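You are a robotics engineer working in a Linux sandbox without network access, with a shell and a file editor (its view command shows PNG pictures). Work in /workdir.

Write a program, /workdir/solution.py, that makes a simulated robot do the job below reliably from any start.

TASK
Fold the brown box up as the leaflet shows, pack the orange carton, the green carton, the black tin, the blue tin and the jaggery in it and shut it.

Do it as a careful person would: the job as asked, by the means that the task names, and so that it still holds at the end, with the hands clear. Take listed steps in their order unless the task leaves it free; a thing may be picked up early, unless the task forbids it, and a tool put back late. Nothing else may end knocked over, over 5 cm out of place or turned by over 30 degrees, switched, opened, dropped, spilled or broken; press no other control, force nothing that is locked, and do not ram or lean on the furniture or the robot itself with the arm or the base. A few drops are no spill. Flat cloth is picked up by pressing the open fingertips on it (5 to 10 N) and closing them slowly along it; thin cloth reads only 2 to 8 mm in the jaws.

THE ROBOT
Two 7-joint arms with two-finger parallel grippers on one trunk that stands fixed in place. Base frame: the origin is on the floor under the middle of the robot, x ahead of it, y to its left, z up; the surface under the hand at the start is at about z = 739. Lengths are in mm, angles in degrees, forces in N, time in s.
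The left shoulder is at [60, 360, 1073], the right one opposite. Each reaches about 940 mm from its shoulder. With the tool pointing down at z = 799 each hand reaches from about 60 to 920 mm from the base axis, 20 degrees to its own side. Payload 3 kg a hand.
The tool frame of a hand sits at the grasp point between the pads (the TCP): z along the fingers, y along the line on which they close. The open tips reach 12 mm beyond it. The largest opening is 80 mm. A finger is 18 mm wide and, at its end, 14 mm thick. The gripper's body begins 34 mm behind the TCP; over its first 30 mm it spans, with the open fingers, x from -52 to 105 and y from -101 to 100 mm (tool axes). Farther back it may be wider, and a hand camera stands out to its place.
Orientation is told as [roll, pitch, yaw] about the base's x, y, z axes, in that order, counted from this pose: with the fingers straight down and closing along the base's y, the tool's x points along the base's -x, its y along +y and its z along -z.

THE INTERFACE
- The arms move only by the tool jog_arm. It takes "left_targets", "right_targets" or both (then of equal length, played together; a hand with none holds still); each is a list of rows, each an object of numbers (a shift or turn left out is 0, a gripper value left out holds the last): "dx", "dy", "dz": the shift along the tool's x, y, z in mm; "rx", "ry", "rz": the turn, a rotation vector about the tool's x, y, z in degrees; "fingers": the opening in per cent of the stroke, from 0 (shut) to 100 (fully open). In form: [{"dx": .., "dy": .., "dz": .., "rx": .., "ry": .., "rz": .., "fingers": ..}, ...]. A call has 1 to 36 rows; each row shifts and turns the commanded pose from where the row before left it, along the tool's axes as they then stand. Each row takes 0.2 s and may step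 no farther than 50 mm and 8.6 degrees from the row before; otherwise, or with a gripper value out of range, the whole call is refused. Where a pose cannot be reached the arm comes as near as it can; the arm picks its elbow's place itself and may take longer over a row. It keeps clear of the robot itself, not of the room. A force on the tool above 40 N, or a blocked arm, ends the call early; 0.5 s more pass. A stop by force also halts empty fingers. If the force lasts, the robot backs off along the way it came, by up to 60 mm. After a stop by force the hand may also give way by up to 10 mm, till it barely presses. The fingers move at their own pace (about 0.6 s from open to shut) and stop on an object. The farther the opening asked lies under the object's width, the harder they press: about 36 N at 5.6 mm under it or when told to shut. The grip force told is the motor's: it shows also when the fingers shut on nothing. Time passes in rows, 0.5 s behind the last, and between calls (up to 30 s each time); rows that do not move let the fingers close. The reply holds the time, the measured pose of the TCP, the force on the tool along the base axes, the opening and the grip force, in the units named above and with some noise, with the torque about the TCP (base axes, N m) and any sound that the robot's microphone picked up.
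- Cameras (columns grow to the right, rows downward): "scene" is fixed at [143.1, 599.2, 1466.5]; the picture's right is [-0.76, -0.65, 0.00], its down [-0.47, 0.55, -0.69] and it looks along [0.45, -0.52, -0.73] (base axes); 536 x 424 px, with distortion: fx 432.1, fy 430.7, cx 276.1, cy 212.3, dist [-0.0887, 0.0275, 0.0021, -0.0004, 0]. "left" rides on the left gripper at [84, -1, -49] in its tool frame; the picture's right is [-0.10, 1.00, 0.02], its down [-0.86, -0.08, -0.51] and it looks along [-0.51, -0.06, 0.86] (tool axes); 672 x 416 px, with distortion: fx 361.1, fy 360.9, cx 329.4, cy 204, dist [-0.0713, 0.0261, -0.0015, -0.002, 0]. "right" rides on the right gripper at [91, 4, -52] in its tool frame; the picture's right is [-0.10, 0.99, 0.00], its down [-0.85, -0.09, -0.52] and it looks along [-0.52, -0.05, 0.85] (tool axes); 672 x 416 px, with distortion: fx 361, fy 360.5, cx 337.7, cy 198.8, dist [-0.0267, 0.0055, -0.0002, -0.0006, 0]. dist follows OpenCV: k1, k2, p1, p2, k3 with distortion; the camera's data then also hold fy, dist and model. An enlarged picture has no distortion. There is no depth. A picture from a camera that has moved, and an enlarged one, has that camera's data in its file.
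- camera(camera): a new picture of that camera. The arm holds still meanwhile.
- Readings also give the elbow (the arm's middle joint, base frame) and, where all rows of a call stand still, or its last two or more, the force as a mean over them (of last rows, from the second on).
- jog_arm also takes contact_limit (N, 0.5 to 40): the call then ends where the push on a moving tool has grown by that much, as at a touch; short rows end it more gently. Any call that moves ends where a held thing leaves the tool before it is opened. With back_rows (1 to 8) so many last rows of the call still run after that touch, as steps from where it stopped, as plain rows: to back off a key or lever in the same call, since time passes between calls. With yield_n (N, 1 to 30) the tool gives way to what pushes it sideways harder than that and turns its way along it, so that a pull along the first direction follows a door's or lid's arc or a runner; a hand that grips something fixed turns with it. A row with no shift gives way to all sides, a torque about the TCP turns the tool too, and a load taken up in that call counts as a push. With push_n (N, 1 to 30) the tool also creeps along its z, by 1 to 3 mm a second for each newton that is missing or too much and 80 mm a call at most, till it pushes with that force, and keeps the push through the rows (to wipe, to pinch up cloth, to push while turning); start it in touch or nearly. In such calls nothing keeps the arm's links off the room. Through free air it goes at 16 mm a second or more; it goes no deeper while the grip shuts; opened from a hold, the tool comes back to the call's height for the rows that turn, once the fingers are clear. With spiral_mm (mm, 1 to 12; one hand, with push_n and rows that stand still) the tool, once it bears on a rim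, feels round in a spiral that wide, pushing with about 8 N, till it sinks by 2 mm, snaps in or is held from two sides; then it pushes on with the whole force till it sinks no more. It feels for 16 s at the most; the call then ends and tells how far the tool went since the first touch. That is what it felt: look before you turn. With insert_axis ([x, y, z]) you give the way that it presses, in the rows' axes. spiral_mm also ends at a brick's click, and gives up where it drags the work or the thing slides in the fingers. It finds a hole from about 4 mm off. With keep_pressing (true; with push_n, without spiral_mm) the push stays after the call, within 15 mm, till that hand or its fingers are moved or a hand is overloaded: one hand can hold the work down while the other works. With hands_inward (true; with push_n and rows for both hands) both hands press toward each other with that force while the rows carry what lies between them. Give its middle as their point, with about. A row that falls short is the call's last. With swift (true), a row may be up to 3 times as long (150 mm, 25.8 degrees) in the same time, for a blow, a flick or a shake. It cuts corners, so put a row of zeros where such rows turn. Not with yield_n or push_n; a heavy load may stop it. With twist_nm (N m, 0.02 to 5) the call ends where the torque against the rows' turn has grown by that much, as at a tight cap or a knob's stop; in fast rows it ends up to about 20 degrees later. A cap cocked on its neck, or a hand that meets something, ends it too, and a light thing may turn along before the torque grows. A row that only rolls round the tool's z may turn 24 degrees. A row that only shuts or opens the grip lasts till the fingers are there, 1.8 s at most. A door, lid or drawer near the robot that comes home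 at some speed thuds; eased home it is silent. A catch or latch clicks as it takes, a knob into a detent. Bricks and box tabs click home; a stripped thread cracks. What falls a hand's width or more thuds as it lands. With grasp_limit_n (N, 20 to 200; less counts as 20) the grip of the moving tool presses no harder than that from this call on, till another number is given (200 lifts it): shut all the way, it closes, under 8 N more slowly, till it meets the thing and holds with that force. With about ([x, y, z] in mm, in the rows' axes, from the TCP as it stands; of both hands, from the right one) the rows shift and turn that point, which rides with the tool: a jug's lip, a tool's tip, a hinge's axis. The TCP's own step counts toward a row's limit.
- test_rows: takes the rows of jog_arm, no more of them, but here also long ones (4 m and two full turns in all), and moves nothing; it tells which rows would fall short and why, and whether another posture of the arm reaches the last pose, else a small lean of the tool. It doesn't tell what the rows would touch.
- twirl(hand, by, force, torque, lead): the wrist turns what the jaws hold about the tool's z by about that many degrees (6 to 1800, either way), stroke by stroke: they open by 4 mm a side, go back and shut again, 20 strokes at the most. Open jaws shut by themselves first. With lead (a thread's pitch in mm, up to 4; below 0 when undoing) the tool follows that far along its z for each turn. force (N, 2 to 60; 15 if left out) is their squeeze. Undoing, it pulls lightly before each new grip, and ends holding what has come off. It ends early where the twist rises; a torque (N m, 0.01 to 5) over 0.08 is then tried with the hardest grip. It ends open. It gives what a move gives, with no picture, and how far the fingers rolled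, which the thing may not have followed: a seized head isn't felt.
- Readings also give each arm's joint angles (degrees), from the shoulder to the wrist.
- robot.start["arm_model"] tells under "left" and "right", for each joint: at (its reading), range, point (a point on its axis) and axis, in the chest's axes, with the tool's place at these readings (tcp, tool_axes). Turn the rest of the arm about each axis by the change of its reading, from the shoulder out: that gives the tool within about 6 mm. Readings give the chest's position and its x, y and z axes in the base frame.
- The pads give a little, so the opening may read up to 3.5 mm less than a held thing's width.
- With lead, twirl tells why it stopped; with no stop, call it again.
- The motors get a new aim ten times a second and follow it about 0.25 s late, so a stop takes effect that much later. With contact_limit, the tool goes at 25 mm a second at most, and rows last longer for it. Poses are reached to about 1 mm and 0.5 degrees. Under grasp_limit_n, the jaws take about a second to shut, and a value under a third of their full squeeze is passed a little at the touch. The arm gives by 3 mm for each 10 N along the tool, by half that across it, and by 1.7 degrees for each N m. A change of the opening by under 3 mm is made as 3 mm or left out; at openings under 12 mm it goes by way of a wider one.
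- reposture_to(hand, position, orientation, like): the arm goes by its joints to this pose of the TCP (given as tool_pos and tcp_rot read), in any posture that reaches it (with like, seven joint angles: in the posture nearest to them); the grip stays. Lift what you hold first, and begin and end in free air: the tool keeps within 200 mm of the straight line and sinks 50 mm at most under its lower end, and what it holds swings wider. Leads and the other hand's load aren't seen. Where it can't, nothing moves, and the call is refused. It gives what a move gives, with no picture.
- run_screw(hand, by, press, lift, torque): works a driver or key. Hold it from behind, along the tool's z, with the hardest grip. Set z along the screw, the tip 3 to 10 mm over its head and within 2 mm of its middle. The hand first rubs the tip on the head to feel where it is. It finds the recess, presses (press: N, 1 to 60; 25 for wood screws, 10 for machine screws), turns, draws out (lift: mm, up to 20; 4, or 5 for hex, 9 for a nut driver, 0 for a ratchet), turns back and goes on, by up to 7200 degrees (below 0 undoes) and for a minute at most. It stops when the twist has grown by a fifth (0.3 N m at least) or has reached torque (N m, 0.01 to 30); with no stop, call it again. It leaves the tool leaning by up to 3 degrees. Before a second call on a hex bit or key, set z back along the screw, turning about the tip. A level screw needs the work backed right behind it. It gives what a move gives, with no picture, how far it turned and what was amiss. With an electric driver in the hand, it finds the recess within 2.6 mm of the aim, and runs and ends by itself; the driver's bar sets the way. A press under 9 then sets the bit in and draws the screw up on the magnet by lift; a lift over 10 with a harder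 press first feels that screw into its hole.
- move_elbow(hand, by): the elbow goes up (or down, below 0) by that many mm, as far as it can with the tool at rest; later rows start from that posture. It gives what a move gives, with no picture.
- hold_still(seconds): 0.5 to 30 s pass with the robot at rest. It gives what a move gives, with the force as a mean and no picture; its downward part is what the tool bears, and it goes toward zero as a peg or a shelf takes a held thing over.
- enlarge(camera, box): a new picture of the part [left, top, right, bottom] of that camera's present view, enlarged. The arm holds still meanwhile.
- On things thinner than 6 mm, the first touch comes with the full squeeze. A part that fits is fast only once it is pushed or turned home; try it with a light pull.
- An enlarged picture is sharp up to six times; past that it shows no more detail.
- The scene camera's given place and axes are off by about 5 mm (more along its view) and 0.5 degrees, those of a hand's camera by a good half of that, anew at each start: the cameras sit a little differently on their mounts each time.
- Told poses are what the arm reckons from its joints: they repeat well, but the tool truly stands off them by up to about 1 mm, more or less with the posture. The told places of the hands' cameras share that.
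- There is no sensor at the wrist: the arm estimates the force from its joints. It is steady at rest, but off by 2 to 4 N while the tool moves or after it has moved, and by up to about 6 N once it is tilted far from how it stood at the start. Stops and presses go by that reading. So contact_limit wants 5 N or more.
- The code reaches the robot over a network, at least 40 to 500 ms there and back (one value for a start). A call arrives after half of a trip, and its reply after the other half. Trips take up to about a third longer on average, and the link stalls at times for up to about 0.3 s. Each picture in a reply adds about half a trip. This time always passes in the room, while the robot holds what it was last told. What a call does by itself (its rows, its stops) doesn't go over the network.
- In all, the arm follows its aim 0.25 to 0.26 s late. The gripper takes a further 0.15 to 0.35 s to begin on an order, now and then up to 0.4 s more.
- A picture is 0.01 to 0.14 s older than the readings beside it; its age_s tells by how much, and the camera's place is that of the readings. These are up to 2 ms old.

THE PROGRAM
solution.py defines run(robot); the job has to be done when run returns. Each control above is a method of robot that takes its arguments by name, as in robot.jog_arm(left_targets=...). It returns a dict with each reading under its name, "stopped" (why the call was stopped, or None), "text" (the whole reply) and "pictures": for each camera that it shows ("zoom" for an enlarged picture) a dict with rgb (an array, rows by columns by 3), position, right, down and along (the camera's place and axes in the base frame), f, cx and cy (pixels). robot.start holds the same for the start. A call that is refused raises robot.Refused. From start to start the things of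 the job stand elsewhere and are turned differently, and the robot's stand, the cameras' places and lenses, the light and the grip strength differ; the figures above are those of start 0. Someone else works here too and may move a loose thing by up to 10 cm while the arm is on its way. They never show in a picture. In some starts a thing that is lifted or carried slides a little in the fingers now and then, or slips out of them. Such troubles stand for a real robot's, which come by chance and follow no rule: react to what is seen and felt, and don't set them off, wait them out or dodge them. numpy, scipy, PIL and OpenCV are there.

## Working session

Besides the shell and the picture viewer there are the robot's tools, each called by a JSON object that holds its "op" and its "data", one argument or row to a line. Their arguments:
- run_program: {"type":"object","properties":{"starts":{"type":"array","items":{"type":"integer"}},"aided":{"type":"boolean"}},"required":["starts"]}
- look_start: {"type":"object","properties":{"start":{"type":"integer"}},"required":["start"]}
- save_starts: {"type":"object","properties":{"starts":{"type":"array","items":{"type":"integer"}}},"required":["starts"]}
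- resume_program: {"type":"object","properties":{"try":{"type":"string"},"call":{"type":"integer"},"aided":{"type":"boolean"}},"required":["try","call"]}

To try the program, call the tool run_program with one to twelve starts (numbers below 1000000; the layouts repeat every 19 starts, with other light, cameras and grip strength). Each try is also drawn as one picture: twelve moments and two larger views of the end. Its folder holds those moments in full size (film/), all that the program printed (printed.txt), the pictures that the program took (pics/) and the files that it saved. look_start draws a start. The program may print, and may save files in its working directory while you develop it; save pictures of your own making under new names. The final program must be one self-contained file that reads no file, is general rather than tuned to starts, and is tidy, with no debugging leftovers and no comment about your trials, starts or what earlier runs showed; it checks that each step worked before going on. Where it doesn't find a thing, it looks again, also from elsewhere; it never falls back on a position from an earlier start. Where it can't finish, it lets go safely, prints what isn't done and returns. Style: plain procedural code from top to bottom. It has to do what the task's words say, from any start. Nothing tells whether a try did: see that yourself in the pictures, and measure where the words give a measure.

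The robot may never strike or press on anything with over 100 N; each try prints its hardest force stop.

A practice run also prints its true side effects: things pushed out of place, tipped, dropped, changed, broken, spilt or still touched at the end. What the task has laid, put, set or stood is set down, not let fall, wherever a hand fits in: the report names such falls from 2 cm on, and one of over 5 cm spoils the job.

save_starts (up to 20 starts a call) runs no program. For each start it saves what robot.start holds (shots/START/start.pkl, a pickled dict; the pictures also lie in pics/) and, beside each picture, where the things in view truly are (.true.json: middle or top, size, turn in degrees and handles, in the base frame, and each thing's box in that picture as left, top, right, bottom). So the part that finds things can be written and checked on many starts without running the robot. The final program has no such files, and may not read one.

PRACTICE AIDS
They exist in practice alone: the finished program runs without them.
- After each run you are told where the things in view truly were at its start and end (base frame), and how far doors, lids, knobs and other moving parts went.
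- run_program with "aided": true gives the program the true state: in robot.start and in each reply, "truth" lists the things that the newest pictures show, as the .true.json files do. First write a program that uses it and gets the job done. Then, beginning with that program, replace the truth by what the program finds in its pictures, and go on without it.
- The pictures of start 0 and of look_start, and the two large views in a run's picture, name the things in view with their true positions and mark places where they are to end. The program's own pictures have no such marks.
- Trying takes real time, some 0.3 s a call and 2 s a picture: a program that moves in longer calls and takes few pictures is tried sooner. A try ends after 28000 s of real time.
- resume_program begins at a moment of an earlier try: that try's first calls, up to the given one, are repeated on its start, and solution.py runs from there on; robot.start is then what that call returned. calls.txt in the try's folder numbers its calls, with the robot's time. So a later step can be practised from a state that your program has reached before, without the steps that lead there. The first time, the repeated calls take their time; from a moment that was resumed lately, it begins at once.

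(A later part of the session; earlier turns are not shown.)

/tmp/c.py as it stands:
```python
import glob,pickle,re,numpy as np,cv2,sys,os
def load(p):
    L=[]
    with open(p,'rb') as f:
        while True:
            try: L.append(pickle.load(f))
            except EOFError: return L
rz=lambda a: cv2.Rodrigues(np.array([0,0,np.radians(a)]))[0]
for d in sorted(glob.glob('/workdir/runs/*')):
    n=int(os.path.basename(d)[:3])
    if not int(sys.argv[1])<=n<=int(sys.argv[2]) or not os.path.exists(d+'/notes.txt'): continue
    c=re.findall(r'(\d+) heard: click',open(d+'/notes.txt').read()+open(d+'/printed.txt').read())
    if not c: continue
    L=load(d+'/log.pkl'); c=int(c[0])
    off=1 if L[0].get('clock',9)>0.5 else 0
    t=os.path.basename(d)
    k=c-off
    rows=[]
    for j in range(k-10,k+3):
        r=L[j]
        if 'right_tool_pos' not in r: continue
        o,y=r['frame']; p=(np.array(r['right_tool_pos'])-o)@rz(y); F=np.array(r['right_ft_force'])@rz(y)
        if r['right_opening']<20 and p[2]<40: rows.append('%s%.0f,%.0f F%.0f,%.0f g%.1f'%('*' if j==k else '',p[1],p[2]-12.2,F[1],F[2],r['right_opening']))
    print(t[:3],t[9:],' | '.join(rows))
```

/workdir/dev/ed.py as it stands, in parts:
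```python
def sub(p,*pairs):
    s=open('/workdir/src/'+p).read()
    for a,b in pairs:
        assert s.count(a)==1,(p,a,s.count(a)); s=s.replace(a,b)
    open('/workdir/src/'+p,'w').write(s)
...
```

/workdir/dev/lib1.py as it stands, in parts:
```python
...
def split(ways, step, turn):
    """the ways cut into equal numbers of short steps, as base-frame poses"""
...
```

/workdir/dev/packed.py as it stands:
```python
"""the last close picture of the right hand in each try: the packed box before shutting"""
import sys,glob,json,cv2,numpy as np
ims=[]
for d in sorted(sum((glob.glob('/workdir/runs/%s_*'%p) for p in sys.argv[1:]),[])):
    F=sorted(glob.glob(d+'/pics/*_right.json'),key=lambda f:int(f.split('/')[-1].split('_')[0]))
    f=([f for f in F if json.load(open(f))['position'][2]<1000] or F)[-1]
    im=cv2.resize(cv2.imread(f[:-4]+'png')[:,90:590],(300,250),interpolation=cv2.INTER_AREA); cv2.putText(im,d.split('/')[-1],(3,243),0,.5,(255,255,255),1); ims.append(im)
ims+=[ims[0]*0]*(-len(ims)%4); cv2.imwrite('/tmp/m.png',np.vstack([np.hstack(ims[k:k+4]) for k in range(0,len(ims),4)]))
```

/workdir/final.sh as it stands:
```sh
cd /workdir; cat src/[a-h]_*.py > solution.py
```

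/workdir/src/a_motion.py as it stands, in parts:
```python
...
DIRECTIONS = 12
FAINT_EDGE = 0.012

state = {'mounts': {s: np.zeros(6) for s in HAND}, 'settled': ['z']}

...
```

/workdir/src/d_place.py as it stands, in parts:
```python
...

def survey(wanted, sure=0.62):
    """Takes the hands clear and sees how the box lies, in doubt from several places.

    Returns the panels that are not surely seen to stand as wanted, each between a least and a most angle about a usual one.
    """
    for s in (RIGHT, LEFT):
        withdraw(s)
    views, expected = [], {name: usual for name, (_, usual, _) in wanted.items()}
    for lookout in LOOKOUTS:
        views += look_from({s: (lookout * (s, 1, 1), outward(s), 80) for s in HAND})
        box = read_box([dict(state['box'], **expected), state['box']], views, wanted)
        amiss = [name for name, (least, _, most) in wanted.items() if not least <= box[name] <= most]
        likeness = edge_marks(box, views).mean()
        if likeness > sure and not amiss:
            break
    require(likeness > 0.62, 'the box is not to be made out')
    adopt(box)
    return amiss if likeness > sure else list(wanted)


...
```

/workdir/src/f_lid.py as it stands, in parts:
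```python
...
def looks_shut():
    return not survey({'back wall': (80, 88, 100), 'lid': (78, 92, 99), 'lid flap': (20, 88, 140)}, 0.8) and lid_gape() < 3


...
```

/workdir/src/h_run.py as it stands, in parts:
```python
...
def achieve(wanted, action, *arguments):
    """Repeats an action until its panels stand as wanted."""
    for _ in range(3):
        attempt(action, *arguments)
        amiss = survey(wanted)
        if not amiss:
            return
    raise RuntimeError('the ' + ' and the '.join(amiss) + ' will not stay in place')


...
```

```bash
cd /workdir; python dev/packed.py 110; cat src/[a-h]_*.py > dev/final_110.py; python /tmp/c.py 110 110; for f in runs/110*/notes.txt; do grep "LID=" $f | tail -1 | grep -o "m0.*" | tr '\n' ';'; done
```

```text
110 106 -76,16 F12,-0 g14.4 | -78,16 F8,0 g9.9 | *-78,14 F1,26 g9.6 | -78,13 F2,-1 g16.4 | -80,15 F6,-2 g16.9
110 107 -77,17 F11,1 g13.9 | -78,17 F9,2 g9.9 | *-78,14 F-0,26 g9.5 | -78,14 F0,0 g16.5 | -80,15 F4,-1 g16.7
110 109 -76,16 F13,1 g18.2 | -78,17 F12,2 g16.5 | -78,15 F2,27 g14.6 | -78,15 F0,-0 g16.2 | -81,15 F4,1 g16.8 | -79,15 F8,-1 g9.2 | *-79,9 F1,22 g9.5 | -79,9 F2,1 g16.5 | -81,13 F1,-0 g16.5
110 110 -77,16 F9,1 g15.4 | -78,16 F7,2 g12.5 | *-79,13 F-3,24 g9.4 | -78,13 F-0,-1 g16.3 | -81,14 F3,-0 g16.8
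110 111 -78,17 F8,4 g13.9 | -79,17 F7,4 g10.8 | -79,13 F-1,25 g10.1 | -79,13 F1,2 g16.3 | -81,14 F2,-0 g16.7 | -79,15 F5,1 g9.5 | *-79,10 F-0,22 g9.5 | -79,10 F-1,-0 g16.5 | -82,13 F-1,1 g16.5
110 112 -76,16 F7,2 g17.9 | -76,16 F7,2 g17.7 | -76,16 F1,26 g17.2 | -75,16 F0,1 g17.4 | -78,16 F7,1 g17.9 | -79,16 F4,2 g14.6 | -79,12 F-3,24 g14.6 | -79,12 F-2,1 g16.4 | -82,13 F-2,0 g16.4 | -81,13 F1,2 g9.4 | *-81,9 F-3,20 g9.6 | -80,9 F-1,0 g16.4 | -82,11 F-2,1 g16.4
110 113 -77,15 F9,-0 g15.2 | -79,15 F3,2 g9.9 | *-79,13 F-2,26 g9.5 | -79,13 F-0,-0 g16.4 | -81,14 F0,-1 g16.6
110 120 -78,16 F8,3 g14.3 | -79,16 F6,3 g10.1 | *-79,13 F-2,24 g9.7 | -80,13 F-1,-0 g16.4 | -82,14 F1,-1 g16.6
110 121 -75,16 F8,2 g15.0 | -77,16 F4,2 g9.3 | *-78,14 F-1,22 g9.6 | -77,14 F0,-2 g16.5 | -80,14 F4,-2 g16.8
110 122 -77,17 F9,5 g13.6 | -78,17 F4,6 g10.2 | *-78,13 F-1,24 g9.6 | -78,13 F-0,1 g16.4 | -81,14 F3,-0 g16.7
110 123 -76,16 F9,1 g13.9 | -79,16 F7,2 g9.2 | *-79,13 F1,22 g9.4 | -78,13 F-0,-0 g16.4 | -81,14 F4,-1 g16.8
110 124 -77,16 F9,3 g14.0 | -79,16 F5,4 g9.4 | *-79,13 F0,26 g9.4 | -79,13 F0,1 g16.4 | -81,14 F-1,-0 g16.5
m0.95 BW=88 FL=82 LID=93;m0.94 BW=88 FL=88 LID=92;m0.92 BW=87 FL=87 LID=94;m0.92 BW=88 FL=87 LID=93;m0.96 BW=87 FL=86 LID=93;m0.93 BW=87 FL=86 LID=94;m0.96 BW=87 FL=87 LID=93;m0.94 BW=89 FL=88 LID=91;m0.85 BW=88 FL=56 LID=93;m0.93 BW=87 FL=87 LID=94;m0.94 BW=87 FL=87 LID=94;m0.93 BW=88 FL=86 LID=93;
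```

View /tmp/m.png

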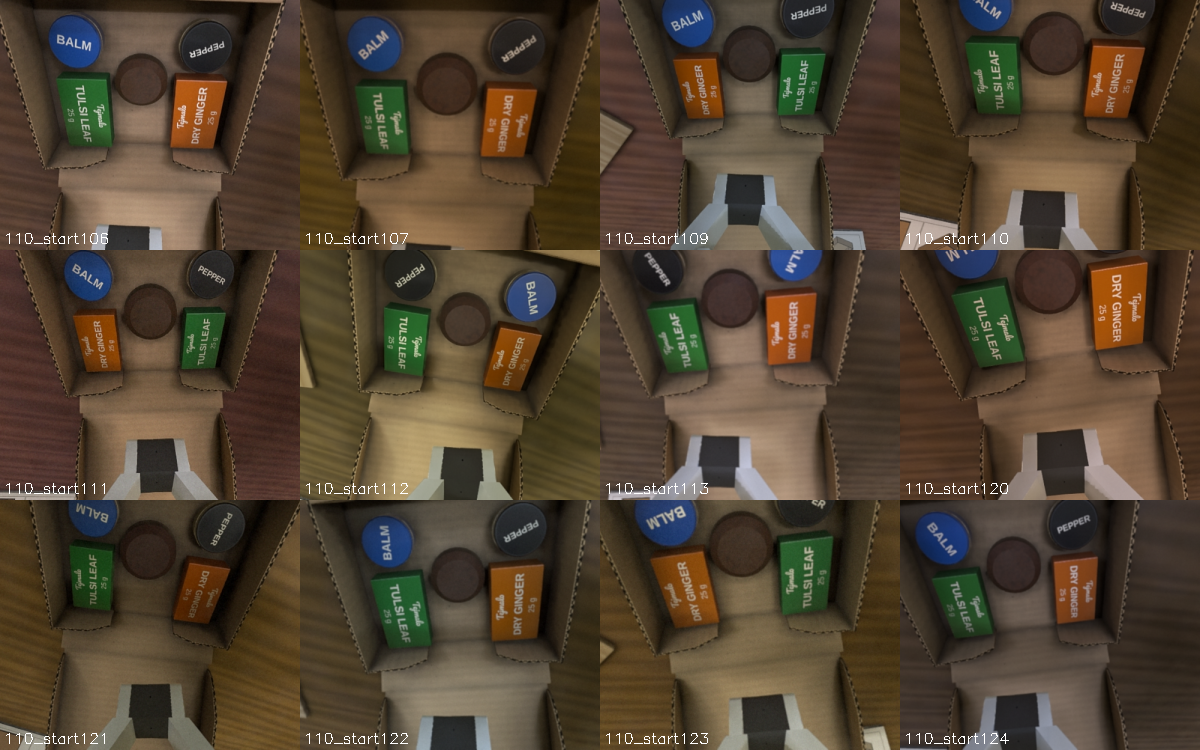

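```bash
cd /workdir; cat > /tmp/d.py <<'EOF'
import glob,pickle,re,numpy as np,cv2,sys,os
exec(open('/tmp/c.py').read().split('for d in')[0])
for d in sorted(sum((glob.glob('/workdir/runs/%s_*'%p) for p in sys.argv[1:]),[])):
    L=load(d+'/log.pkl'); rows=[]
    for j,r in enumerate(L[:60]):
        if 'left_tool_pos' not in r or 'taken' in r: continue
        o,y=r['frame']; z=r['left_tool_pos'][2]-o[2]; F=np.array(r['left_ft_force'])
        if abs(r['left_opening']-72)<1 and z<20: rows.append('%d z%.1f F%.0f/%.0f%s'%(j,z,np.hypot(*F[:2]),F[2],'!' if r['stopped'] else ''))
    print(os.path.basename(d),' | '.join(rows))
EOF
python /tmp/d.py 093 110; for s in 107 123 124; do grep "RS=" runs/110_start$s/notes.txt | head -5 | tr '\n' ';'; echo; done;  for f in runs/110*/notes.txt; do grep -o "RS=[0-9]*" $f | head -1 | tr '\n' ' '; done; echo; for f in runs/110*/notes.txt; do grep -o "FW=[0-9]*" $f | head -1 | tr '\n' ' '; done
```

```text
093_start100 17 z16.7 F7/22 | 18 z16.0 F10/19 | 39 z14.6 F13/4
093_start76 17 z16.4 F1/15 | 18 z15.8 F4/16 | 39 z14.5 F8/-0
093_start77 17 z16.2 F1/12 | 18 z18.2 F7/16 | 26 z16.0 F2/13 | 27 z16.3 F5/9 | 48 z14.5 F12/7
093_start78 17 z16.0 F1/12 | 18 z17.7 F6/17 | 26 z16.9 F5/16 | 27 z16.1 F5/15 | 48 z14.1 F10/4
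093_start79 17 z16.1 F2/14 | 18 z17.2 F9/15 | 26 z16.4 F2/20 | 27 z16.1 F6/18
093_start82 17 z17.0 F6/14 | 18 z16.3 F8/11
093_start83 17 z16.1 F5/13 | 18 z16.7 F7/15 | 39 z14.5 F10/4
093_start89 17 z16.0 F4/11 | 18 z17.9 F7/14 | 19 z18.1 F6/16 | 27 z16.4 F6/10 | 28 z17.4 F4/16 | 36 z16.6 F3/11 | 37 z16.0 F4/10 | 58 z14.1 F12/1
110_start106 17 z16.3 F5/19 | 18 z15.7 F6/19
110_start107 17 z15.7 F2/15 | 18 z15.5 F7/15
110_start109 17 z16.1 F3/14 | 18 z17.2 F6/18 | 26 z16.0 F2/14 | 27 z16.3 F5/12 | 48 z14.4 F9/3
110_start110 17 z15.7 F3/13 | 18 z16.7 F6/13 | 26 z15.8 F2/14 | 27 z15.8 F4/13
110_start111 17 z16.1 F2/12 | 18 z16.6 F6/12 | 26 z16.3 F5/14 | 27 z16.3 F4/10 | 48 z14.1 F7/-2
110_start112 17 z16.0 F2/16 | 18 z17.2 F8/14 | 39 z14.1 F11/1
110_start113 17 z16.8 F4/22 | 18 z16.9 F7/20 | 26 z16.3 F2/16 | 27 z16.1 F6/17 | 48 z14.1 F10/-1
110_start120 17 z16.9 F5/13 | 18 z16.1 F3/-0! | 28 z15.9 F5/11 | 29 z17.3 F5/7
110_start121 17 z16.5 F2/13 | 18 z16.4 F2/-0! | 41 z14.6 F8/-2
110_start122 17 z16.1 F2/15 | 18 z18.0 F8/20 | 26 z16.4 F3/20 | 27 z16.5 F6/14
110_start123 17 z16.0 F3/10 | 18 z16.5 F5/13 | 26 z16.8 F3/15 | 27 z16.3 F2/2! | 37 z16.2 F1/10 | 38 z16.9 F5/16
110_start124 17 z16.3 F1/12 | 18 z15.6 F4/15
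57 t105 box 450,201,-74 m0.93 RS=4;60 t108 box 450,201,-74 m0.93 RS=4;63 t111 box 450,201,-74 m0.92 RS=4;83 t160 box 450,200,-74 m0.92 RS=11;102 t197 box 451,200,-74 m0.93 RS=16 LS=17;
74 t169 box 436,192,-74 m0.97 RS=5;77 t171 box 435,192,-74 m0.96 RS=5;80 t175 box 435,192,-74 m0.96 RS=5;100 t230 box 437,194,-75 m0.96 RS=12;119 t270 box 437,195,-75 m0.96 RS=15 LS=16;
54 t120 box 444,152,-75 m0.98 RS=3;57 t122 box 444,152,-75 m0.98 RS=3;60 t125 box 444,152,-75 m0.98 RS=4;80 t178 box 445,152,-76 m0.98 RS=11;99 t217 box 445,152,-76 m0.98 RS=16 LS=18;
RS=11 RS=4 RS=11 RS=11 RS=11 RS=12 RS=12 RS=11 RS=12 RS=12 RS=5 RS=3 
FW=19 FW=18 FW=17 FW=20 FW=5 FW=19 FW=20 FW=19 FW=20 FW=20 FW=20 FW=20 
```

```bash
cd /workdir/dev; python - <<'EOF'
from ed import *
sub('a_motion.py',("FAINT_EDGE = 0.012\n","FAINT_EDGE = 0.012\nFAINT_LIKENESS, CLEAR_LIKENESS = 0.62, 0.8          # how much of the box's edges a picture shows where they should be\n"))
sub('d_place.py',("sure=0.62","sure=FAINT_LIKENESS"),("likeness > 0.62","likeness > FAINT_LIKENESS"))
sub('f_lid.py',("140)}, 0.8)","140)}, CLEAR_LIKENESS)"))
sub('h_run.py',("""as wanted.\"\"\"
    for _ in range(3):""","""as wanted.\"\"\"
    for _ in range(4):"""))
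EOF
cd ..; : > src/r.py; sh final.sh; python dev/lint.py; python -c "import solution"; grep -n "open(\|pickle\|truth\|TRUTH\|imwrite\|sleep" solution.py; grep -n "print(" solution.py; grep -n "#" solution.py | grep -v -- "-----" | sed 's/.*#/#/' ; cp solution.py dev/final_111.py; wc -l solution.py
```

```text
unused ['run']
undefined? s top
1482 lines, longest 146 blank runs 0
1477:        print('The box is folded, packed and shut.')
1479:        print(f"Not done: {', '.join(stages)} ({trouble}).")
# the fingertips' reach beyond the TCP
# joint angles that keep the elbows apart
# joint angles for a hand that points across the box
# where the hands stand to look at the box
# how long a crease is held bent, so that it takes a set
# how steep the lid stands while its wings are bent
# how far the robot's own stand reaches ahead
# x, y and turn at which both arms reach all of the box
# the middle of the table before the right arm
# Usual sizes, and the girth at some heights over the foot.
# Colours against the card's, as shade, red over green and blue over green, with their spreads.
# how much wider the spreads are inside the box
# heights on which a thing lies
# How the panels stand that the front's tabs lock.
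# how much of the box's edges a picture shows where they should be
# A stop makes both hands give way, so the hand at rest is sent back to its place too.
# The wood's grain changes the colour only narrowly, the table's edge does so widely too.
# Squeezed from both sides the wall cannot ride up on its tabs, so the inner finger alone draws it over the floor.
# One quick step takes the push back, so that the freed hand does not drop onto the wall.
# With the palm down on the wall's edge, the box cannot turn between the fingers.
# The flap's angle, and the back wall's at which the right hand reaches the flap.
# The thing has been moved, or a neighbour hides it from this low: another look from above tells which.
# The corners are gone over a second time while the fingers still have room in the middle.
1481 solution.py
```

{"op": "run_program", "data": {
  "starts": [114,115,116,117,118,125,127,128,138,140,141,143]
}}

```text
start 114: the program ran to its end; ended at 1186 s after 532 calls; force stops 1, the hardest at 40 N; side effects: none; picture: runs/111_start114/film.png
truly, at the start (base frame, mm): brown box middle [442.0, 171.0, 740.0], turned -88.0 degrees; orange carton middle [556.0, -305.0, 756.0], turned 149.0 degrees; brown box inside top [444.0, 171.0, 742.0], turned -88.0 degrees; green carton middle [654.0, -327.0, 756.0], turned 97.0 degrees; black tin middle [674.0, -228.0, 757.0], turned -113.0 degrees; blue tin middle [581.0, -180.0, 757.0], turned -148.0 degrees; jaggery middle [655.0, -110.0, 758.0], turned 78.0 degrees; brown box right back ear middle [550.0, 57.0, 740.0], turned to 0.0 degrees (shut 90.0, open 0.0); brown box back wall middle [546.0, 174.0, 740.0], turned to -0.0 degrees (shut 90.0, open 0.0); yellow towel middle [450.0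, -536.0, 759.0], its own corners [[475.0, -644.0, 740.0], [523.0, -588.0, 753.0], [392.0, -411.0, 740.0], [481.0, -609.0, 782.0]], 18% lying open; brown box right lid wing middle [652.0, 71.0, 740.0], turned to 0.0 degrees (shut 90.0, open 0.0); brown box lid middle [645.0, 177.0, 740.0], turned to 0.0 degrees (shut 90.0, open 0.0); brown box right side middle [446.0, 54.0, 740.0], turned to -0.0 degrees (shut 90.0, open 0.0); brown box lid flap middle [740.0, 180.0, 740.0], turned to 0.0 degrees (shut 90.0, open 0.0); brown box left back ear middle [542.0, 290.0, 740.0], turned to 0.0 degrees (shut 90.0, open 0.0); brown box left lid wing middle [645.0, 283.0, 740.0], turned to 0.0 degrees (shut 90.0, open 0.0)
truly, at the end (base frame, mm): brown box right lid wing middle [484.0, 76.0, 772.0], turned to 97.2 degrees (shut 90.0, open 0.0); brown box left lid wing middle [443.0, 241.0, 772.0], turned to 95.7 degrees (shut 90.0, open 0.0); brown box right side middle [482.0, 69.0, 765.0], turned to 90.2 degrees (shut 90.0, open 0.0); brown box left side middle [438.0, 246.0, 765.0], turned to 91.0 degrees (shut 90.0, open 0.0); brown box lid middle [467.0, 159.0, 791.0], turned to 92.0 degrees (shut 90.0, open 0.0); brown box back wall middle [538.0, 177.0, 765.0], turned to 87.5 degrees (shut 90.0, open 0.0); brown box wall top middle [386.0, 139.0, 791.0], turned to 80.6 degrees (shut 90.0, open 0.0); brown box lid flap middle [394.0, 141.0, 771.0], turned to 87.6 degrees (shut 90.0, open 0.0); brown box inner wall middle [390.0, 140.0, 767.0], turned to 98.5 degrees (shut 90.0, open 0.0); brown box front wall middle [383.0, 139.0, 765.0], turned to 89.5 degrees (shut 90.0, open 0.0); remedy board middle [626.0, -216.0, 743.0], turned 171.0 degrees
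truly, parts that move: brown box right back ear turns from 90 (shut) to 0 (open) degrees: 0 at the start, -57 to 155.3 on the way, 89.5 at the end; brown box back wall turns from 90 (shut) to 0 (open) degrees: -0 at the start, -2 to 90.5 on the way, 87.5 at the end; brown box right lid wing turns from 90 (shut) to 0 (open) degrees: 0 at the start, 0 to 164.1 on the way, 97.2 at the end; brown box lid turns from 90 (shut) to 0 (open) degrees: 0 at the start, -0.1 to 92 on the way, 92 at the end; brown box right side turns from 90 (shut) to 0 (open) degrees: -0 at the start, -0 to 154.2 on the way, 90.2 at the end; brown box lid flap turns from 90 (shut) to 0 (open) degrees: 0 at the start, 0 to 110.7 on the way, 87.6 at the end; brown box left back ear turns from 90 (shut) to 0 (open) degrees: 0 at the start, -55.5 to 155.8 on the way, 89.5 at the end; brown box left lid wing turns from 90 (shut) to 0 (open) degrees: 0 at the start, -0.5 to 163.9 on the way, 95.7 at the end
The box is folded, packed and shut.

start 115: the program ran to its end; ended at 988 s after 509 calls; force stops 0; side effects: none; picture: runs/111_start115/film.png
truly, at the start (base frame, mm): brown box middle [561.0, 181.0, 751.0], turned -73.0 degrees; orange carton middle [575.0, -97.0, 767.0], turned -64.0 degrees; brown box inside top [563.0, 182.0, 752.0], turned -73.0 degrees; green carton middle [588.0, -197.0, 767.0], turned -120.0 degrees; black tin middle [635.0, -75.0, 766.0], turned -160.0 degrees; blue tin middle [648.0, -207.0, 766.0], turned -49.0 degrees; jaggery middle [737.0, -114.0, 767.0], turned -108.0 degrees; brown box front wall middle [462.0, 151.0, 751.0], turned to -0.0 degrees (shut 90.0, open 0.0); brown box wall top middle [434.0, 143.0, 751.0], turned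 to -0.0 degrees (shut 90.0, open 0.0); brown box right side middle [595.0, 70.0, 751.0], turned to 0.0 degrees (shut 90.0, open 0.0); brown box left side middle [527.0, 293.0, 751.0], turned to 0.0 degrees (shut 90.0, open 0.0); brown box back wall middle [661.0, 212.0, 751.0], turned to -0.0 degrees (shut 90.0, open 0.0); brown box inner wall middle [408.0, 134.0, 751.0], turned to -0.0 degrees (shut 90.0, open 0.0); brown box right front ear middle [495.0, 39.0, 751.0], turned to -0.0 degrees (shut 90.0, open 0.0); brown box left front ear middle [427.0, 262.0, 751.0], turned to -0.0 degrees (shut 90.0, open 0.0); brown box right back ear middle [695.0, 100.0, 751.0], turned to 0.0 degrees (shut 90.0, open 0.0)
truly, at the end (base frame, mm): brown box right lid wing middle [501.0, 65.0, 782.0], turned to 94.3 degrees (shut 90.0, open 0.0); brown box left lid wing middle [460.0, 231.0, 782.0], turned to 95.1 degrees (shut 90.0, open 0.0); brown box right side middle [498.0, 59.0, 776.0], turned to 90.4 degrees (shut 90.0, open 0.0); brown box left side middle [455.0, 236.0, 776.0], turned to 90.9 degrees (shut 90.0, open 0.0); brown box lid middle [484.0, 149.0, 801.0], turned to 92.3 degrees (shut 90.0, open 0.0); brown box back wall middle [555.0, 167.0, 776.0], turned to 87.5 degrees (shut 90.0, open 0.0); brown box wall top middle [403.0, 130.0, 801.0], turned to 81.1 degrees (shut 90.0, open 0.0); brown box lid flap middle [411.0, 131.0, 781.0], turned to 87.3 degrees (shut 90.0, open 0.0); brown box inner wall middle [407.0, 130.0, 777.0], turned to 98.0 degrees (shut 90.0, open 0.0); brown box front wall middle [400.0, 129.0, 776.0], turned to 89.5 degrees (shut 90.0, open 0.0); remedy board middle [653.0, -140.0, 753.0], turned 97.0 degrees
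truly, parts that move: brown box front wall turns from 90 (shut) to 0 (open) degrees: -0 at the start, -0 to 90.6 on the way, 89.5 at the end; brown box wall top turns from 90 (shut) to 0 (open) degrees: -0 at the start, -0.1 to 98.2 on the way, 81.1 at the end; brown box right side turns from 90 (shut) to 0 (open) degrees: 0 at the start, 0 to 152.9 on the way, 90.4 at the end; brown box left side turns from 90 (shut) to 0 (open) degrees: 0 at the start, 0 to 155.7 on the way, 90.9 at the end; brown box back wall turns from 90 (shut) to 0 (open) degrees: -0 at the start, -2.1 to 90.6 on the way, 87.5 at the end; brown box inner wall turns from 90 (shut) to 0 (open) degrees: -0 at the start, -0 to 107 on the way, 98 at the end; brown box right front ear turns from 90 (shut) to 0 (open) degrees: -0 at the start, -52.5 to 152.8 on the way, 89.6 at the end; brown box left front ear turns from 90 (shut) to 0 (open) degrees: -0 at the start, -62.1 to 156.9 on the way, 89.6 at the end
The box is folded, packed and shut.

start 116: the program ran to its end; ended at 1009 s after 518 calls; force stops 1, the hardest at 40 N; side effects: none; picture: runs/111_start116/film.png
truly, at the start (base frame, mm): brown box middle [522.0, 116.0, 735.0], turned 7.0 degrees; orange carton middle [603.0, -233.0, 751.0], turned 98.0 degrees; brown box inside top [521.0, 117.0, 737.0], turned 7.0 degrees; green carton middle [572.0, -313.0, 751.0], turned 141.0 degrees; black tin middle [509.0, -203.0, 752.0], turned -42.0 degrees; blue tin middle [471.0, -303.0, 752.0], turned 80.0 degrees; jaggery middle [417.0, -244.0, 752.0], turned 31.0 degrees; brown box back wall middle [510.0, 219.0, 735.0], turned to -0.0 degrees (shut 90.0, open 0.0); brown box left side middle [406.0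, 103.0, 735.0], turned to 0.0 degrees (shut 90.0, open 0.0); brown box front wall middle [533.0, 12.0, 735.0], turned to -0.0 degrees (shut 90.0, open 0.0); brown box right side middle [638.0, 129.0, 735.0], turned to 0.0 degrees (shut 90.0, open 0.0); brown box left back ear middle [394.0, 206.0, 735.0], turned to 0.0 degrees (shut 90.0, open 0.0); brown box wall top middle [537.0, -16.0, 735.0], turned to -0.0 degrees (shut 90.0, open 0.0); brown box left front ear middle [418.0, -2.0, 735.0], turned to -0.0 degrees (shut 90.0, open 0.0); brown box right back ear middle [626.0, 232.0, 735.0], turned to 0.0 degrees (shut 90.0, open 0.0); brown box inner wall middle [540.0, -44.0, 735.0], turned to -0.0 degrees (shut 90.0, open 0.0)
truly, at the end (base frame, mm): brown box right lid wing middle [495.0, 68.0, 766.0], turned to 96.0 degrees (shut 90.0, open 0.0); brown box left lid wing middle [455.0, 233.0, 766.0], turned to 94.7 degrees (shut 90.0, open 0.0); brown box right side middle [493.0, 61.0, 760.0], turned to 90.9 degrees (shut 90.0, open 0.0); brown box left side middle [449.0, 238.0, 760.0], turned to 90.8 degrees (shut 90.0, open 0.0); brown box lid middle [478.0, 151.0, 785.0], turned to 92.4 degrees (shut 90.0, open 0.0); brown box back wall middle [549.0, 169.0, 760.0], turned to 87.5 degrees (shut 90.0, open 0.0); brown box wall top middle [397.0, 131.0, 786.0], turned to 80.9 degrees (shut 90.0, open 0.0); brown box lid flap middle [405.0, 133.0, 765.0], turned to 87.3 degrees (shut 90.0, open 0.0); brown box inner wall middle [401.0, 132.0, 762.0], turned to 98.2 degrees (shut 90.0, open 0.0); brown box front wall middle [394.0, 131.0, 760.0], turned to 89.5 degrees (shut 90.0, open 0.0); remedy board middle [503.0, -267.0, 738.0], turned -96.0 degrees
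truly, parts that move: brown box back wall turns from 90 (shut) to 0 (open) degrees: -0 at the start, -2 to 90.6 on the way, 87.5 at the end; brown box left side turns from 90 (shut) to 0 (open) degrees: 0 at the start, 0 to 153.9 on the way, 90.8 at the end; brown box front wall turns from 90 (shut) to 0 (open) degrees: -0 at the start, -0 to 90.6 on the way, 89.5 at the end; brown box right side turns from 90 (shut) to 0 (open) degrees: 0 at the start, 0 to 154.7 on the way, 90.9 at the end; brown box left back ear turns from 90 (shut) to 0 (open) degrees: 0 at the start, -56.1 to 159.5 on the way, 89.5 at the end; brown box wall top turns from 90 (shut) to 0 (open) degrees: -0 at the start, -0 to 98.2 on the way, 80.9 at the end; brown box left front ear turns from 90 (shut) to 0 (open) degrees: -0 at the start, -56.2 to 155.4 on the way, 89.6 at the end; brown box right back ear turns from 90 (shut) to 0 (open) degrees: 0 at the start, -58.6 to 156.7 on the way, 89.5 at the end
The box is folded, packed and shut.

start 117: the program ran to its end; ended at 980 s after 522 calls; force stops 0; side effects: none; picture: runs/111_start117/film.png
truly, at the start (base frame, mm): brown box middle [477.0, 68.0, 736.0], turned -133.0 degrees; orange carton middle [476.0, -433.0, 751.0], turned -104.0 degrees; brown box inside top [478.0, 66.0, 737.0], turned -133.0 degrees; green carton middle [417.0, -345.0, 751.0], turned -74.0 degrees; black tin middle [530.0, -296.0, 752.0], turned -3.0 degrees; blue tin middle [548.0, -412.0, 752.0], turned -145.0 degrees; jaggery middle [622.0, -304.0, 752.0], turned 9.0 degrees; brown box left lid wing middle [700.0, 4.0, 736.0], turned to 0.0 degrees (shut 90.0, open 0.0); brown box lid middle [625.0, -71.0, 736.0],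 turned to 0.0 degrees (shut 90.0, open 0.0); brown box left back ear middle [632.0, 82.0, 736.0], turned to 0.0 degrees (shut 90.0, open 0.0); brown box back wall middle [553.0, -4.0, 736.0], turned to -0.0 degrees (shut 90.0, open 0.0); brown box lid flap middle [694.0, -136.0, 736.0], turned to 0.0 degrees (shut 90.0, open 0.0); remedy board middle [524.0, -361.0, 738.0], turned 114.0 degrees; remedy leaflet middle [925.0, 53.0, 867.0], turned -92.0 degrees; brown box right lid wing middle [555.0, -151.0, 736.0], turned to 0.0 degrees (shut 90.0, open 0.0); brown box left side middle [557.0, 153.0, 736.0], turned to 0.0 degrees (shut 90.0, open 0.0)
truly, at the end (base frame, mm): brown box middle [462.0, 149.0, 736.0], turned -79.0 degrees; brown box left lid wing middle [450.0, 233.0, 766.0], turned to 96.0 degrees (shut 90.0, open 0.0); brown box right lid wing middle [482.0, 66.0, 766.0], turned to 97.0 degrees (shut 90.0, open 0.0); brown box left side middle [445.0, 238.0, 761.0], turned to 90.8 degrees (shut 90.0, open 0.0); brown box right side middle [479.0, 59.0, 761.0], turned to 90.6 degrees (shut 90.0, open 0.0); brown box lid middle [469.0, 150.0, 785.0], turned to 92.6 degrees (shut 90.0, open 0.0); brown box back wall middle [541.0, 164.0, 761.0], turned to 87.5 degrees (shut 90.0, open 0.0); brown box wall top middle [388.0, 135.0, 786.0], turned to 81.3 degrees (shut 90.0, open 0.0); brown box lid flap middle [396.0, 136.0, 765.0], turned to 87.1 degrees (shut 90.0, open 0.0); brown box inner wall middle [391.0, 135.0, 762.0], turned to 97.8 degrees (shut 90.0, open 0.0); brown box front wall middle [384.0, 134.0, 761.0], turned to 89.5 degrees (shut 90.0, open 0.0); remedy leaflet middle [925.0, 53.0, 867.0], turned -92.0 degrees
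truly, parts that move: brown box left lid wing turns from 90 (shut) to 0 (open) degrees: 0 at the start, -0.3 to 162.6 on the way, 96 at the end; brown box lid turns from 90 (shut) to 0 (open) degrees: 0 at the start, -0.1 to 92.6 on the way, 92.6 at the end; brown box left back ear turns from 90 (shut) to 0 (open) degrees: 0 at the start, -60.9 to 159.2 on the way, 89.5 at the end; brown box back wall turns from 90 (shut) to 0 (open) degrees: -0 at the start, -2 to 90.6 on the way, 87.5 at the end; brown box lid flap turns from 90 (shut) to 0 (open) degrees: 0 at the start, 0 to 114.1 on the way, 87.1 at the end; brown box right lid wing turns from 90 (shut) to 0 (open) degrees: 0 at the start, 0 to 164 on the way, 97 at the end; brown box left side turns from 90 (shut) to 0 (open) degrees: 0 at the start, 0 to 155.4 on the way, 90.8 at the end; brown box right side turns from 90 (shut) to 0 (open) degrees: 0 at the start, 0 to 153.6 on the way, 90.6 at the end
The box is folded, packed and shut.

start 118: the program ran to its end; ended at 1011 s after 531 calls; force stops 0; side effects: none; picture: runs/111_start118/film.png
truly, at the start (base frame, mm): brown box middle [598.0, 171.0, 751.0], turned 26.0 degrees; orange carton middle [561.0, -263.0, 769.0], turned -28.0 degrees; brown box inside top [598.0, 173.0, 753.0], turned 26.0 degrees; green carton middle [633.0, -197.0, 769.0], turned -103.0 degrees; black tin middle [559.0, -141.0, 768.0], turned -98.0 degrees; blue tin middle [492.0, -206.0, 768.0], turned 117.0 degrees; jaggery middle [485.0, -113.0, 768.0], turned 13.0 degrees; brown box right side middle [703.0, 222.0, 751.0], turned to 0.0 degrees (shut 90.0, open 0.0); brown box back wall middle [553.0, 265.0, 751.0], turned to -0.0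 degrees (shut 90.0, open 0.0); brown box right back ear middle [658.0, 315.0, 751.0], turned to 0.0 degrees (shut 90.0, open 0.0); remedy board middle [543.0, -174.0, 754.0], turned -145.0 degrees; brown box front wall middle [644.0, 77.0, 751.0], turned to -0.0 degrees (shut 90.0, open 0.0); brown box right front ear middle [749.0, 128.0, 751.0], turned to -0.0 degrees (shut 90.0, open 0.0); brown box wall top middle [656.0, 52.0, 751.0], turned to -0.0 degrees (shut 90.0, open 0.0); brown box left side middle [493.0, 120.0, 751.0], turned to 0.0 degrees (shut 90.0, open 0.0); brown box left back ear middle [448.0, 214.0, 751.0], turned to 0.0 degrees (shut 90.0, open 0.0)
truly, at the end (base frame, mm): brown box right lid wing middle [484.0, 64.0, 781.0], turned to 92.9 degrees (shut 90.0, open 0.0); brown box left lid wing middle [441.0, 230.0, 781.0], turned to 94.1 degrees (shut 90.0, open 0.0); brown box right side middle [482.0, 58.0, 777.0], turned to 90.3 degrees (shut 90.0, open 0.0); brown box left side middle [436.0, 234.0, 777.0], turned to 91.5 degrees (shut 90.0, open 0.0); brown box lid middle [466.0, 148.0, 800.0], turned to 93.3 degrees (shut 90.0, open 0.0); brown box back wall middle [536.0, 166.0, 777.0], turned to 87.5 degrees (shut 90.0, open 0.0); brown box wall top middle [385.0, 127.0, 802.0], turned to 80.9 degrees (shut 90.0, open 0.0); brown box lid flap middle [393.0, 129.0, 779.0], turned to 86.4 degrees (shut 90.0, open 0.0); brown box inner wall middle [389.0, 128.0, 778.0], turned to 98.2 degrees (shut 90.0, open 0.0); brown box front wall middle [382.0, 126.0, 777.0], turned to 89.5 degrees (shut 90.0, open 0.0); remedy board middle [543.0, -174.0, 754.0], turned -145.0 degrees
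truly, parts that move: brown box right side turns from 90 (shut) to 0 (open) degrees: 0 at the start, 0 to 153.6 on the way, 90.3 at the end; brown box back wall turns from 90 (shut) to 0 (open) degrees: -0 at the start, -2 to 90.6 on the way, 87.5 at the end; brown box right back ear turns from 90 (shut) to 0 (open) degrees: 0 at the start, -55 to 158.7 on the way, 89.5 at the end; brown box front wall turns from 90 (shut) to 0 (open) degrees: -0 at the start, -0 to 90.6 on the way, 89.5 at the end; brown box right front ear turns from 90 (shut) to 0 (open) degrees: -0 at the start, -55 to 154.2 on the way, 89.6 at the end; brown box wall top turns from 90 (shut) to 0 (open) degrees: -0 at the start, -0 to 98.3 on the way, 80.9 at the end; brown box left side turns from 90 (shut) to 0 (open) degrees: 0 at the start, 0 to 156.6 on the way, 91.5 at the end; brown box left back ear turns from 90 (shut) to 0 (open) degrees: 0 at the start, -65 to 159.2 on the way, 89.5 at the end
The box is folded, packed and shut.

start 125: the program ran to its end; ended at 946 s after 504 calls; force stops 0; side effects: none; picture: runs/111_start125/film.png
truly, at the start (base frame, mm): brown box middle [446.0, 121.0, 742.0], turned -82.0 degrees; orange carton middle [510.0, -310.0, 758.0], turned 173.0 degrees; green carton middle [564.0, -244.0, 758.0], turned -41.0 degrees; black tin middle [508.0, -160.0, 758.0], turned -57.0 degrees; blue tin middle [465.0, -233.0, 758.0], turned 94.0 degrees; jaggery middle [438.0, -156.0, 759.0], turned 126.0 degrees; brown box back wall middle [549.0, 136.0, 742.0], turned to -0.0 degrees (shut 90.0, open 0.0); brown box right back ear middle [565.0, 21.0, 742.0], turned to 0.0 degrees (shut 90.0, open 0.0); brown box right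 side middle [463.0, 6.0, 742.0], turned to 0.0 degrees (shut 90.0, open 0.0); remedy board middle [500.0, -202.0, 744.0], turned -146.0 degrees; brown box lid middle [647.0, 151.0, 742.0], turned to 0.0 degrees (shut 90.0, open 0.0); brown box left back ear middle [532.0, 252.0, 742.0], turned to 0.0 degrees (shut 90.0, open 0.0); brown box left side middle [429.0, 237.0, 742.0], turned to 0.0 degrees (shut 90.0, open 0.0); brown box right lid wing middle [665.0, 46.0, 742.0], turned to 0.0 degrees (shut 90.0, open 0.0); brown box front wall middle [343.0, 106.0, 742.0], turned to -0.0 degrees (shut 90.0, open 0.0); brown box wall top middle [314.0, 102.0, 742.0], turned to -0.0 degrees (shut 90.0, open 0.0)
truly, at the end (base frame, mm): brown box right lid wing middle [494.0, 56.0, 772.0], turned to 97.0 degrees (shut 90.0, open 0.0); brown box left lid wing middle [452.0, 221.0, 772.0], turned to 93.2 degrees (shut 90.0, open 0.0); brown box right side middle [492.0, 49.0, 767.0], turned to 90.7 degrees (shut 90.0, open 0.0); brown box left side middle [447.0, 225.0, 767.0], turned to 90.9 degrees (shut 90.0, open 0.0); brown box lid middle [476.0, 139.0, 791.0], turned to 93.0 degrees (shut 90.0, open 0.0); brown box back wall middle [547.0, 157.0, 767.0], turned to 87.5 degrees (shut 90.0, open 0.0); brown box wall top middle [396.0, 118.0, 792.0], turned to 80.9 degrees (shut 90.0, open 0.0); brown box lid flap middle [404.0, 120.0, 770.0], turned to 86.7 degrees (shut 90.0, open 0.0); brown box inner wall middle [399.0, 119.0, 768.0], turned to 98.2 degrees (shut 90.0, open 0.0); brown box front wall middle [392.0, 117.0, 767.0], turned to 89.5 degrees (shut 90.0, open 0.0); remedy board middle [500.0, -202.0, 744.0], turned -146.0 degrees
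truly, parts that move: brown box back wall turns from 90 (shut) to 0 (open) degrees: -0 at the start, -2 to 90.6 on the way, 87.5 at the end; brown box right back ear turns from 90 (shut) to 0 (open) degrees: 0 at the start, -55.3 to 157.7 on the way, 89.5 at the end; brown box right side turns from 90 (shut) to 0 (open) degrees: 0 at the start, 0 to 153.7 on the way, 90.7 at the end; brown box lid turns from 90 (shut) to 0 (open) degrees: 0 at the start, -0.1 to 93 on the way, 93 at the end; brown box left back ear turns from 90 (shut) to 0 (open) degrees: 0 at the start, -64.4 to 157.6 on the way, 89.5 at the end; brown box left side turns from 90 (shut) to 0 (open) degrees: 0 at the start, 0 to 156.5 on the way, 90.9 at the end; brown box right lid wing turns from 90 (shut) to 0 (open) degrees: 0 at the start, -0.3 to 163.9 on the way, 97 at the end; brown box front wall turns from 90 (shut) to 0 (open) degrees: -0 at the start, -0 to 90.8 on the way, 89.5 at the end
The box is folded, packed and shut.

start 127: the program ran to its end; ended at 1528 s after 710 calls; force stops 1, the hardest at 40 N; side effects: none; picture: runs/111_start127/film.png
truly, at the start (base frame, mm): brown box middle [605.0, 253.0, 733.0], turned 56.0 degrees; orange carton middle [835.0, -233.0, 750.0], turned 84.0 degrees; brown box inside top [604.0, 254.0, 735.0], turned 56.0 degrees; green carton middle [713.0, -264.0, 750.0], turned 114.0 degrees; black tin middle [813.0, -123.0, 750.0], turned 73.0 degrees; blue tin middle [703.0, -188.0, 750.0], turned 149.0 degrees; jaggery middle [738.0, -74.0, 750.0], turned 44.0 degrees; brown box left side middle [540.0, 156.0, 733.0], turned to 0.0 degrees (shut 90.0, open 0.0); brown box front wall middle [692.0, 194.0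, 733.0], turned to -0.0 degrees (shut 90.0, open 0.0); brown box left front ear middle [627.0, 97.0, 733.0], turned to -0.0 degrees (shut 90.0, open 0.0); brown box wall top middle [715.0, 179.0, 733.0], turned to -0.0 degrees (shut 90.0, open 0.0); brown box back wall middle [519.0, 311.0, 733.0], turned to -0.0 degrees (shut 90.0, open 0.0); brown box left back ear middle [454.0, 214.0, 733.0], turned to 0.0 degrees (shut 90.0, open 0.0); brown box inner wall middle [739.0, 163.0, 733.0], turned to 0.0 degrees (shut 90.0, open 0.0); brown box right side middle [670.0, 349.0, 733.0], turned to -0.0 degrees (shut 90.0, open 0.0); brown box right front ear middle [758.0, 291.0, 733.0], turned to -0.0 degrees (shut 90.0, open 0.0)
truly, at the end (base frame, mm): brown box middle [559.0, 216.0, 733.0], turned -92.0 degrees; orange carton middle [591.0, 267.0, 745.0], turned -3.0 degrees; brown box inside top [561.0, 216.0, 735.0], turned -92.0 degrees; green carton middle [587.0, 161.0, 745.0], turned 177.0 degrees; black tin middle [528.0, 269.0, 745.0], turned 60.0 degrees; blue tin middle [523.0, 164.0, 745.0], turned 100.0 degrees; jaggery middle [559.0, 215.0, 746.0], turned -59.0 degrees; brown box left lid wing middle [726.0, 296.0, 830.0], turned to 92.8 degrees (shut 90.0, open 0.0); brown box right lid wing middle [720.0, 125.0, 830.0], turned to 95.7 degrees (shut 90.0, open 0.0); brown box lid flap middle [789.0, 207.0, 882.0], turned to 49.9 degrees (shut 90.0, open 0.0); brown box lid middle [733.0, 209.0, 813.0], turned to -0.1 degrees (shut 90.0, open 0.0); brown box left back ear middle [635.0, 276.0, 758.0], turned to 95.5 degrees (shut 90.0, open 0.0); brown box right back ear middle [633.0, 150.0, 758.0], turned to 88.8 degrees (shut 90.0, open 0.0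); brown box right side middle [555.0, 126.0, 758.0], turned to 91.4 degrees (shut 90.0, open 0.0); brown box left side middle [563.0, 307.0, 758.0], turned to 91.5 degrees (shut 90.0, open 0.0); remedy board middle [754.0, -169.0, 736.0], turned -163.0 degrees
truly, parts that move: brown box left side turns from 90 (shut) to 0 (open) degrees: 0 at the start, 0 to 155.5 on the way, 91.5 at the end; brown box front wall turns from 90 (shut) to 0 (open) degrees: -0 at the start, -0.2 to 90.7 on the way, 89.5 at the end; brown box left front ear turns from 90 (shut) to 0 (open) degrees: -0 at the start, -61.3 to 155.3 on the way, 89.6 at the end; brown box wall top turns from 90 (shut) to 0 (open) degrees: -0 at the start, -0 to 98.3 on the way, 80.4 at the end; brown box back wall turns from 90 (shut) to 0 (open) degrees: -0 at the start, -1.8 to 74.7 on the way, 40.3 at the end; brown box left back ear turns from 90 (shut) to 0 (open) degrees: 0 at the start, -61.3 to 161.1 on the way, 95.5 at the end; brown box inner wall turns from 90 (shut) to 0 (open) degrees: 0 at the start, 0 to 108.9 on the way, 98.7 at the end; brown box right side turns from 90 (shut) to 0 (open) degrees: -0 at the start, -0 to 152 on the way, 91.4 at the end
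Not done: shutting (the lid will not stay shut).

start 128: the program ran to its end; ended at 1072 s after 527 calls; force stops 0; side effects: none; picture: runs/111_start128/film.png
truly, at the start (base frame, mm): brown box middle [425.0, 259.0, 732.0], turned -63.0 degrees; orange carton middle [761.0, -77.0, 750.0], turned 134.0 degrees; brown box inside top [427.0, 260.0, 734.0], turned -63.0 degrees; green carton middle [694.0, -167.0, 750.0], turned -170.0 degrees; black tin middle [655.0, -53.0, 750.0], turned -152.0 degrees; blue tin middle [621.0, -155.0, 750.0], turned 123.0 degrees; jaggery middle [575.0, -45.0, 750.0], turned -89.0 degrees; brown box back wall middle [518.0, 307.0, 732.0], turned to -0.0 degrees (shut 90.0, open 0.0); brown box lid middle [606.0, 353.0, 732.0], turned to 0.0 degrees (shut 90.0, open 0.0); brown box right lid wing middle [657.0, 260.0, 732.0], turned to 0.0 degrees (shut 90.0, open 0.0); brown box right back ear middle [571.0, 204.0, 732.0], turned to 0.0 degrees (shut 90.0, open 0.0); brown box left lid wing middle [559.0, 448.0, 732.0], turned to 0.0 degrees (shut 90.0, open 0.0); brown box left back ear middle [464.0, 410.0, 732.0], turned to 0.0 degrees (shut 90.0, open 0.0); brown box lid flap middle [689.0, 396.0, 732.0], turned to 0.0 degrees (shut 90.0, open 0.0); brown box right side middle [479.0, 156.0, 732.0], turned to -0.0 degrees (shut 90.0, open 0.0); brown box left side middle [371.0, 363.0, 732.0], turned to 0.0 degrees (shut 90.0, open 0.0)
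truly, at the end (base frame, mm): brown box right lid wing middle [470.0, 100.0, 763.0], turned to 97.8 degrees (shut 90.0, open 0.0); brown box left lid wing middle [427.0, 265.0, 763.0], turned to 93.6 degrees (shut 90.0, open 0.0); brown box right side middle [468.0, 92.0, 758.0], turned to 90.6 degrees (shut 90.0, open 0.0); brown box left side middle [422.0, 269.0, 758.0], turned to 90.7 degrees (shut 90.0, open 0.0); brown box lid middle [452.0, 182.0, 782.0], turned to 92.8 degrees (shut 90.0, open 0.0); brown box back wall middle [522.0, 201.0, 758.0], turned to 87.5 degrees (shut 90.0, open 0.0); brown box wall top middle [371.0, 161.0, 783.0], turned to 80.4 degrees (shut 90.0, open 0.0); brown box lid flap middle [379.0, 163.0, 761.0], turned to 86.9 degrees (shut 90.0, open 0.0); brown box inner wall middle [375.0, 162.0, 759.0], turned to 98.7 degrees (shut 90.0, open 0.0); brown box front wall middle [368.0, 160.0, 758.0], turned to 89.5 degrees (shut 90.0, open 0.0); remedy board middle [655.0, -102.0, 735.0], turned -119.0 degrees
truly, parts that move: brown box back wall turns from 90 (shut) to 0 (open) degrees: -0 at the start, -1.9 to 90.6 on the way, 87.5 at the end; brown box lid turns from 90 (shut) to 0 (open) degrees: 0 at the start, 0 to 92.8 on the way, 92.8 at the end; brown box right lid wing turns from 90 (shut) to 0 (open) degrees: 0 at the start, 0 to 165.1 on the way, 97.8 at the end; brown box right back ear turns from 90 (shut) to 0 (open) degrees: 0 at the start, -55.1 to 159.1 on the way, 89.5 at the end; brown box left lid wing turns from 90 (shut) to 0 (open) degrees: 0 at the start, -0.6 to 162.8 on the way, 93.6 at the end; brown box left back ear turns from 90 (shut) to 0 (open) degrees: 0 at the start, -64.5 to 159.1 on the way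, 89.5 at the end; brown box lid flap turns from 90 (shut) to 0 (open) degrees: 0 at the start, 0 to 111.2 on the way, 86.9 at the end; brown box right side turns from 90 (shut) to 0 (open) degrees: -0 at the start, -0 to 153.6 on the way, 90.6 at the end
The box is folded, packed and shut.

start 138: the program ran to its end; ended at 951 s after 514 calls; force stops 0; side effects: none; picture: runs/111_start138/film.png
truly, at the start (base frame, mm): brown box middle [405.0, 227.0, 744.0], turned -55.0 degrees; orange carton middle [591.0, -13.0, 761.0], turned -137.0 degrees; brown box inside top [406.0, 228.0, 745.0], turned -55.0 degrees; green carton middle [488.0, 5.0, 761.0], turned -163.0 degrees; black tin middle [492.0, -72.0, 761.0], turned 141.0 degrees; blue tin middle [605.0, -114.0, 761.0], turned -65.0 degrees; jaggery middle [570.0, -170.0, 761.0], turned 2.0 degrees; brown box back wall middle [490.0, 287.0, 744.0], turned to -0.0 degrees (shut 90.0, open 0.0); brown box right back ear middle [557.0, 192.0, 744.0], turned to 0.0 degrees (shut 90.0, open 0.0); brown box lid middle [570.0, 345.0, 744.0], turned to 0.0 degrees (shut 90.0, open 0.0); brown box right lid wing middle [634.0, 260.0, 744.0], turned to 0.0 degrees (shut 90.0, open 0.0); remedy board middle [552.0, -88.0, 747.0], turned 2.0 degrees; brown box right side middle [472.0, 132.0, 744.0], turned to 0.0 degrees (shut 90.0, open 0.0); brown box left back ear middle [422.0, 382.0, 744.0], turned to 0.0 degrees (shut 90.0, open 0.0); brown box left lid wing middle [511.0, 433.0, 744.0], turned to 0.0 degrees (shut 90.0, open 0.0); brown box lid flap middle [647.0, 399.0, 744.0], turned to 0.0 degrees (shut 90.0, open 0.0)
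truly, at the end (base frame, mm): brown box right lid wing middle [459.0, 125.0, 774.0], turned to 96.3 degrees (shut 90.0, open 0.0); brown box left lid wing middle [411.0, 288.0, 774.0], turned to 94.1 degrees (shut 90.0, open 0.0); brown box right side middle [457.0, 117.0, 769.0], turned to 90.3 degrees (shut 90.0, open 0.0); brown box left side middle [406.0, 293.0, 769.0], turned to 90.4 degrees (shut 90.0, open 0.0); brown box lid middle [438.0, 207.0, 793.0], turned to 92.7 degrees (shut 90.0, open 0.0); brown box back wall middle [508.0, 227.0, 769.0], turned to 87.5 degrees (shut 90.0, open 0.0); brown box wall top middle [358.0, 184.0, 794.0], turned to 80.8 degrees (shut 90.0, open 0.0); brown box lid flap middle [366.0, 186.0, 773.0], turned to 87.0 degrees (shut 90.0, open 0.0); brown box inner wall middle [362.0, 185.0, 770.0], turned to 98.2 degrees (shut 90.0, open 0.0); brown box front wall middle [355.0, 183.0, 769.0], turned to 89.5 degrees (shut 90.0, open 0.0); remedy board middle [552.0, -88.0, 747.0], turned 2.0 degrees
truly, parts that move: brown box back wall turns from 90 (shut) to 0 (open) degrees: -0 at the start, -2.2 to 90.6 on the way, 87.5 at the end; brown box right back ear turns from 90 (shut) to 0 (open) degrees: 0 at the start, -54 to 158 on the way, 89.5 at the end; brown box lid turns from 90 (shut) to 0 (open) degrees: 0 at the start, 0 to 92.7 on the way, 92.7 at the end; brown box right lid wing turns from 90 (shut) to 0 (open) degrees: 0 at the start, 0 to 165.1 on the way, 96.3 at the end; brown box right side turns from 90 (shut) to 0 (open) degrees: 0 at the start, 0 to 153.3 on the way, 90.3 at the end; brown box left back ear turns from 90 (shut) to 0 (open) degrees: 0 at the start, -59.9 to 157.7 on the way, 89.5 at the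 end; brown box left lid wing turns from 90 (shut) to 0 (open) degrees: 0 at the start, -0.9 to 164.1 on the way, 94.1 at the end; brown box lid flap turns from 90 (shut) to 0 (open) degrees: 0 at the start, 0 to 111.8 on the way, 87 at the end
The box is folded, packed and shut.

start 140: the program ran to its end; ended at 1091 s after 515 calls; force stops 0; side effects: none; picture: runs/111_start140/film.png
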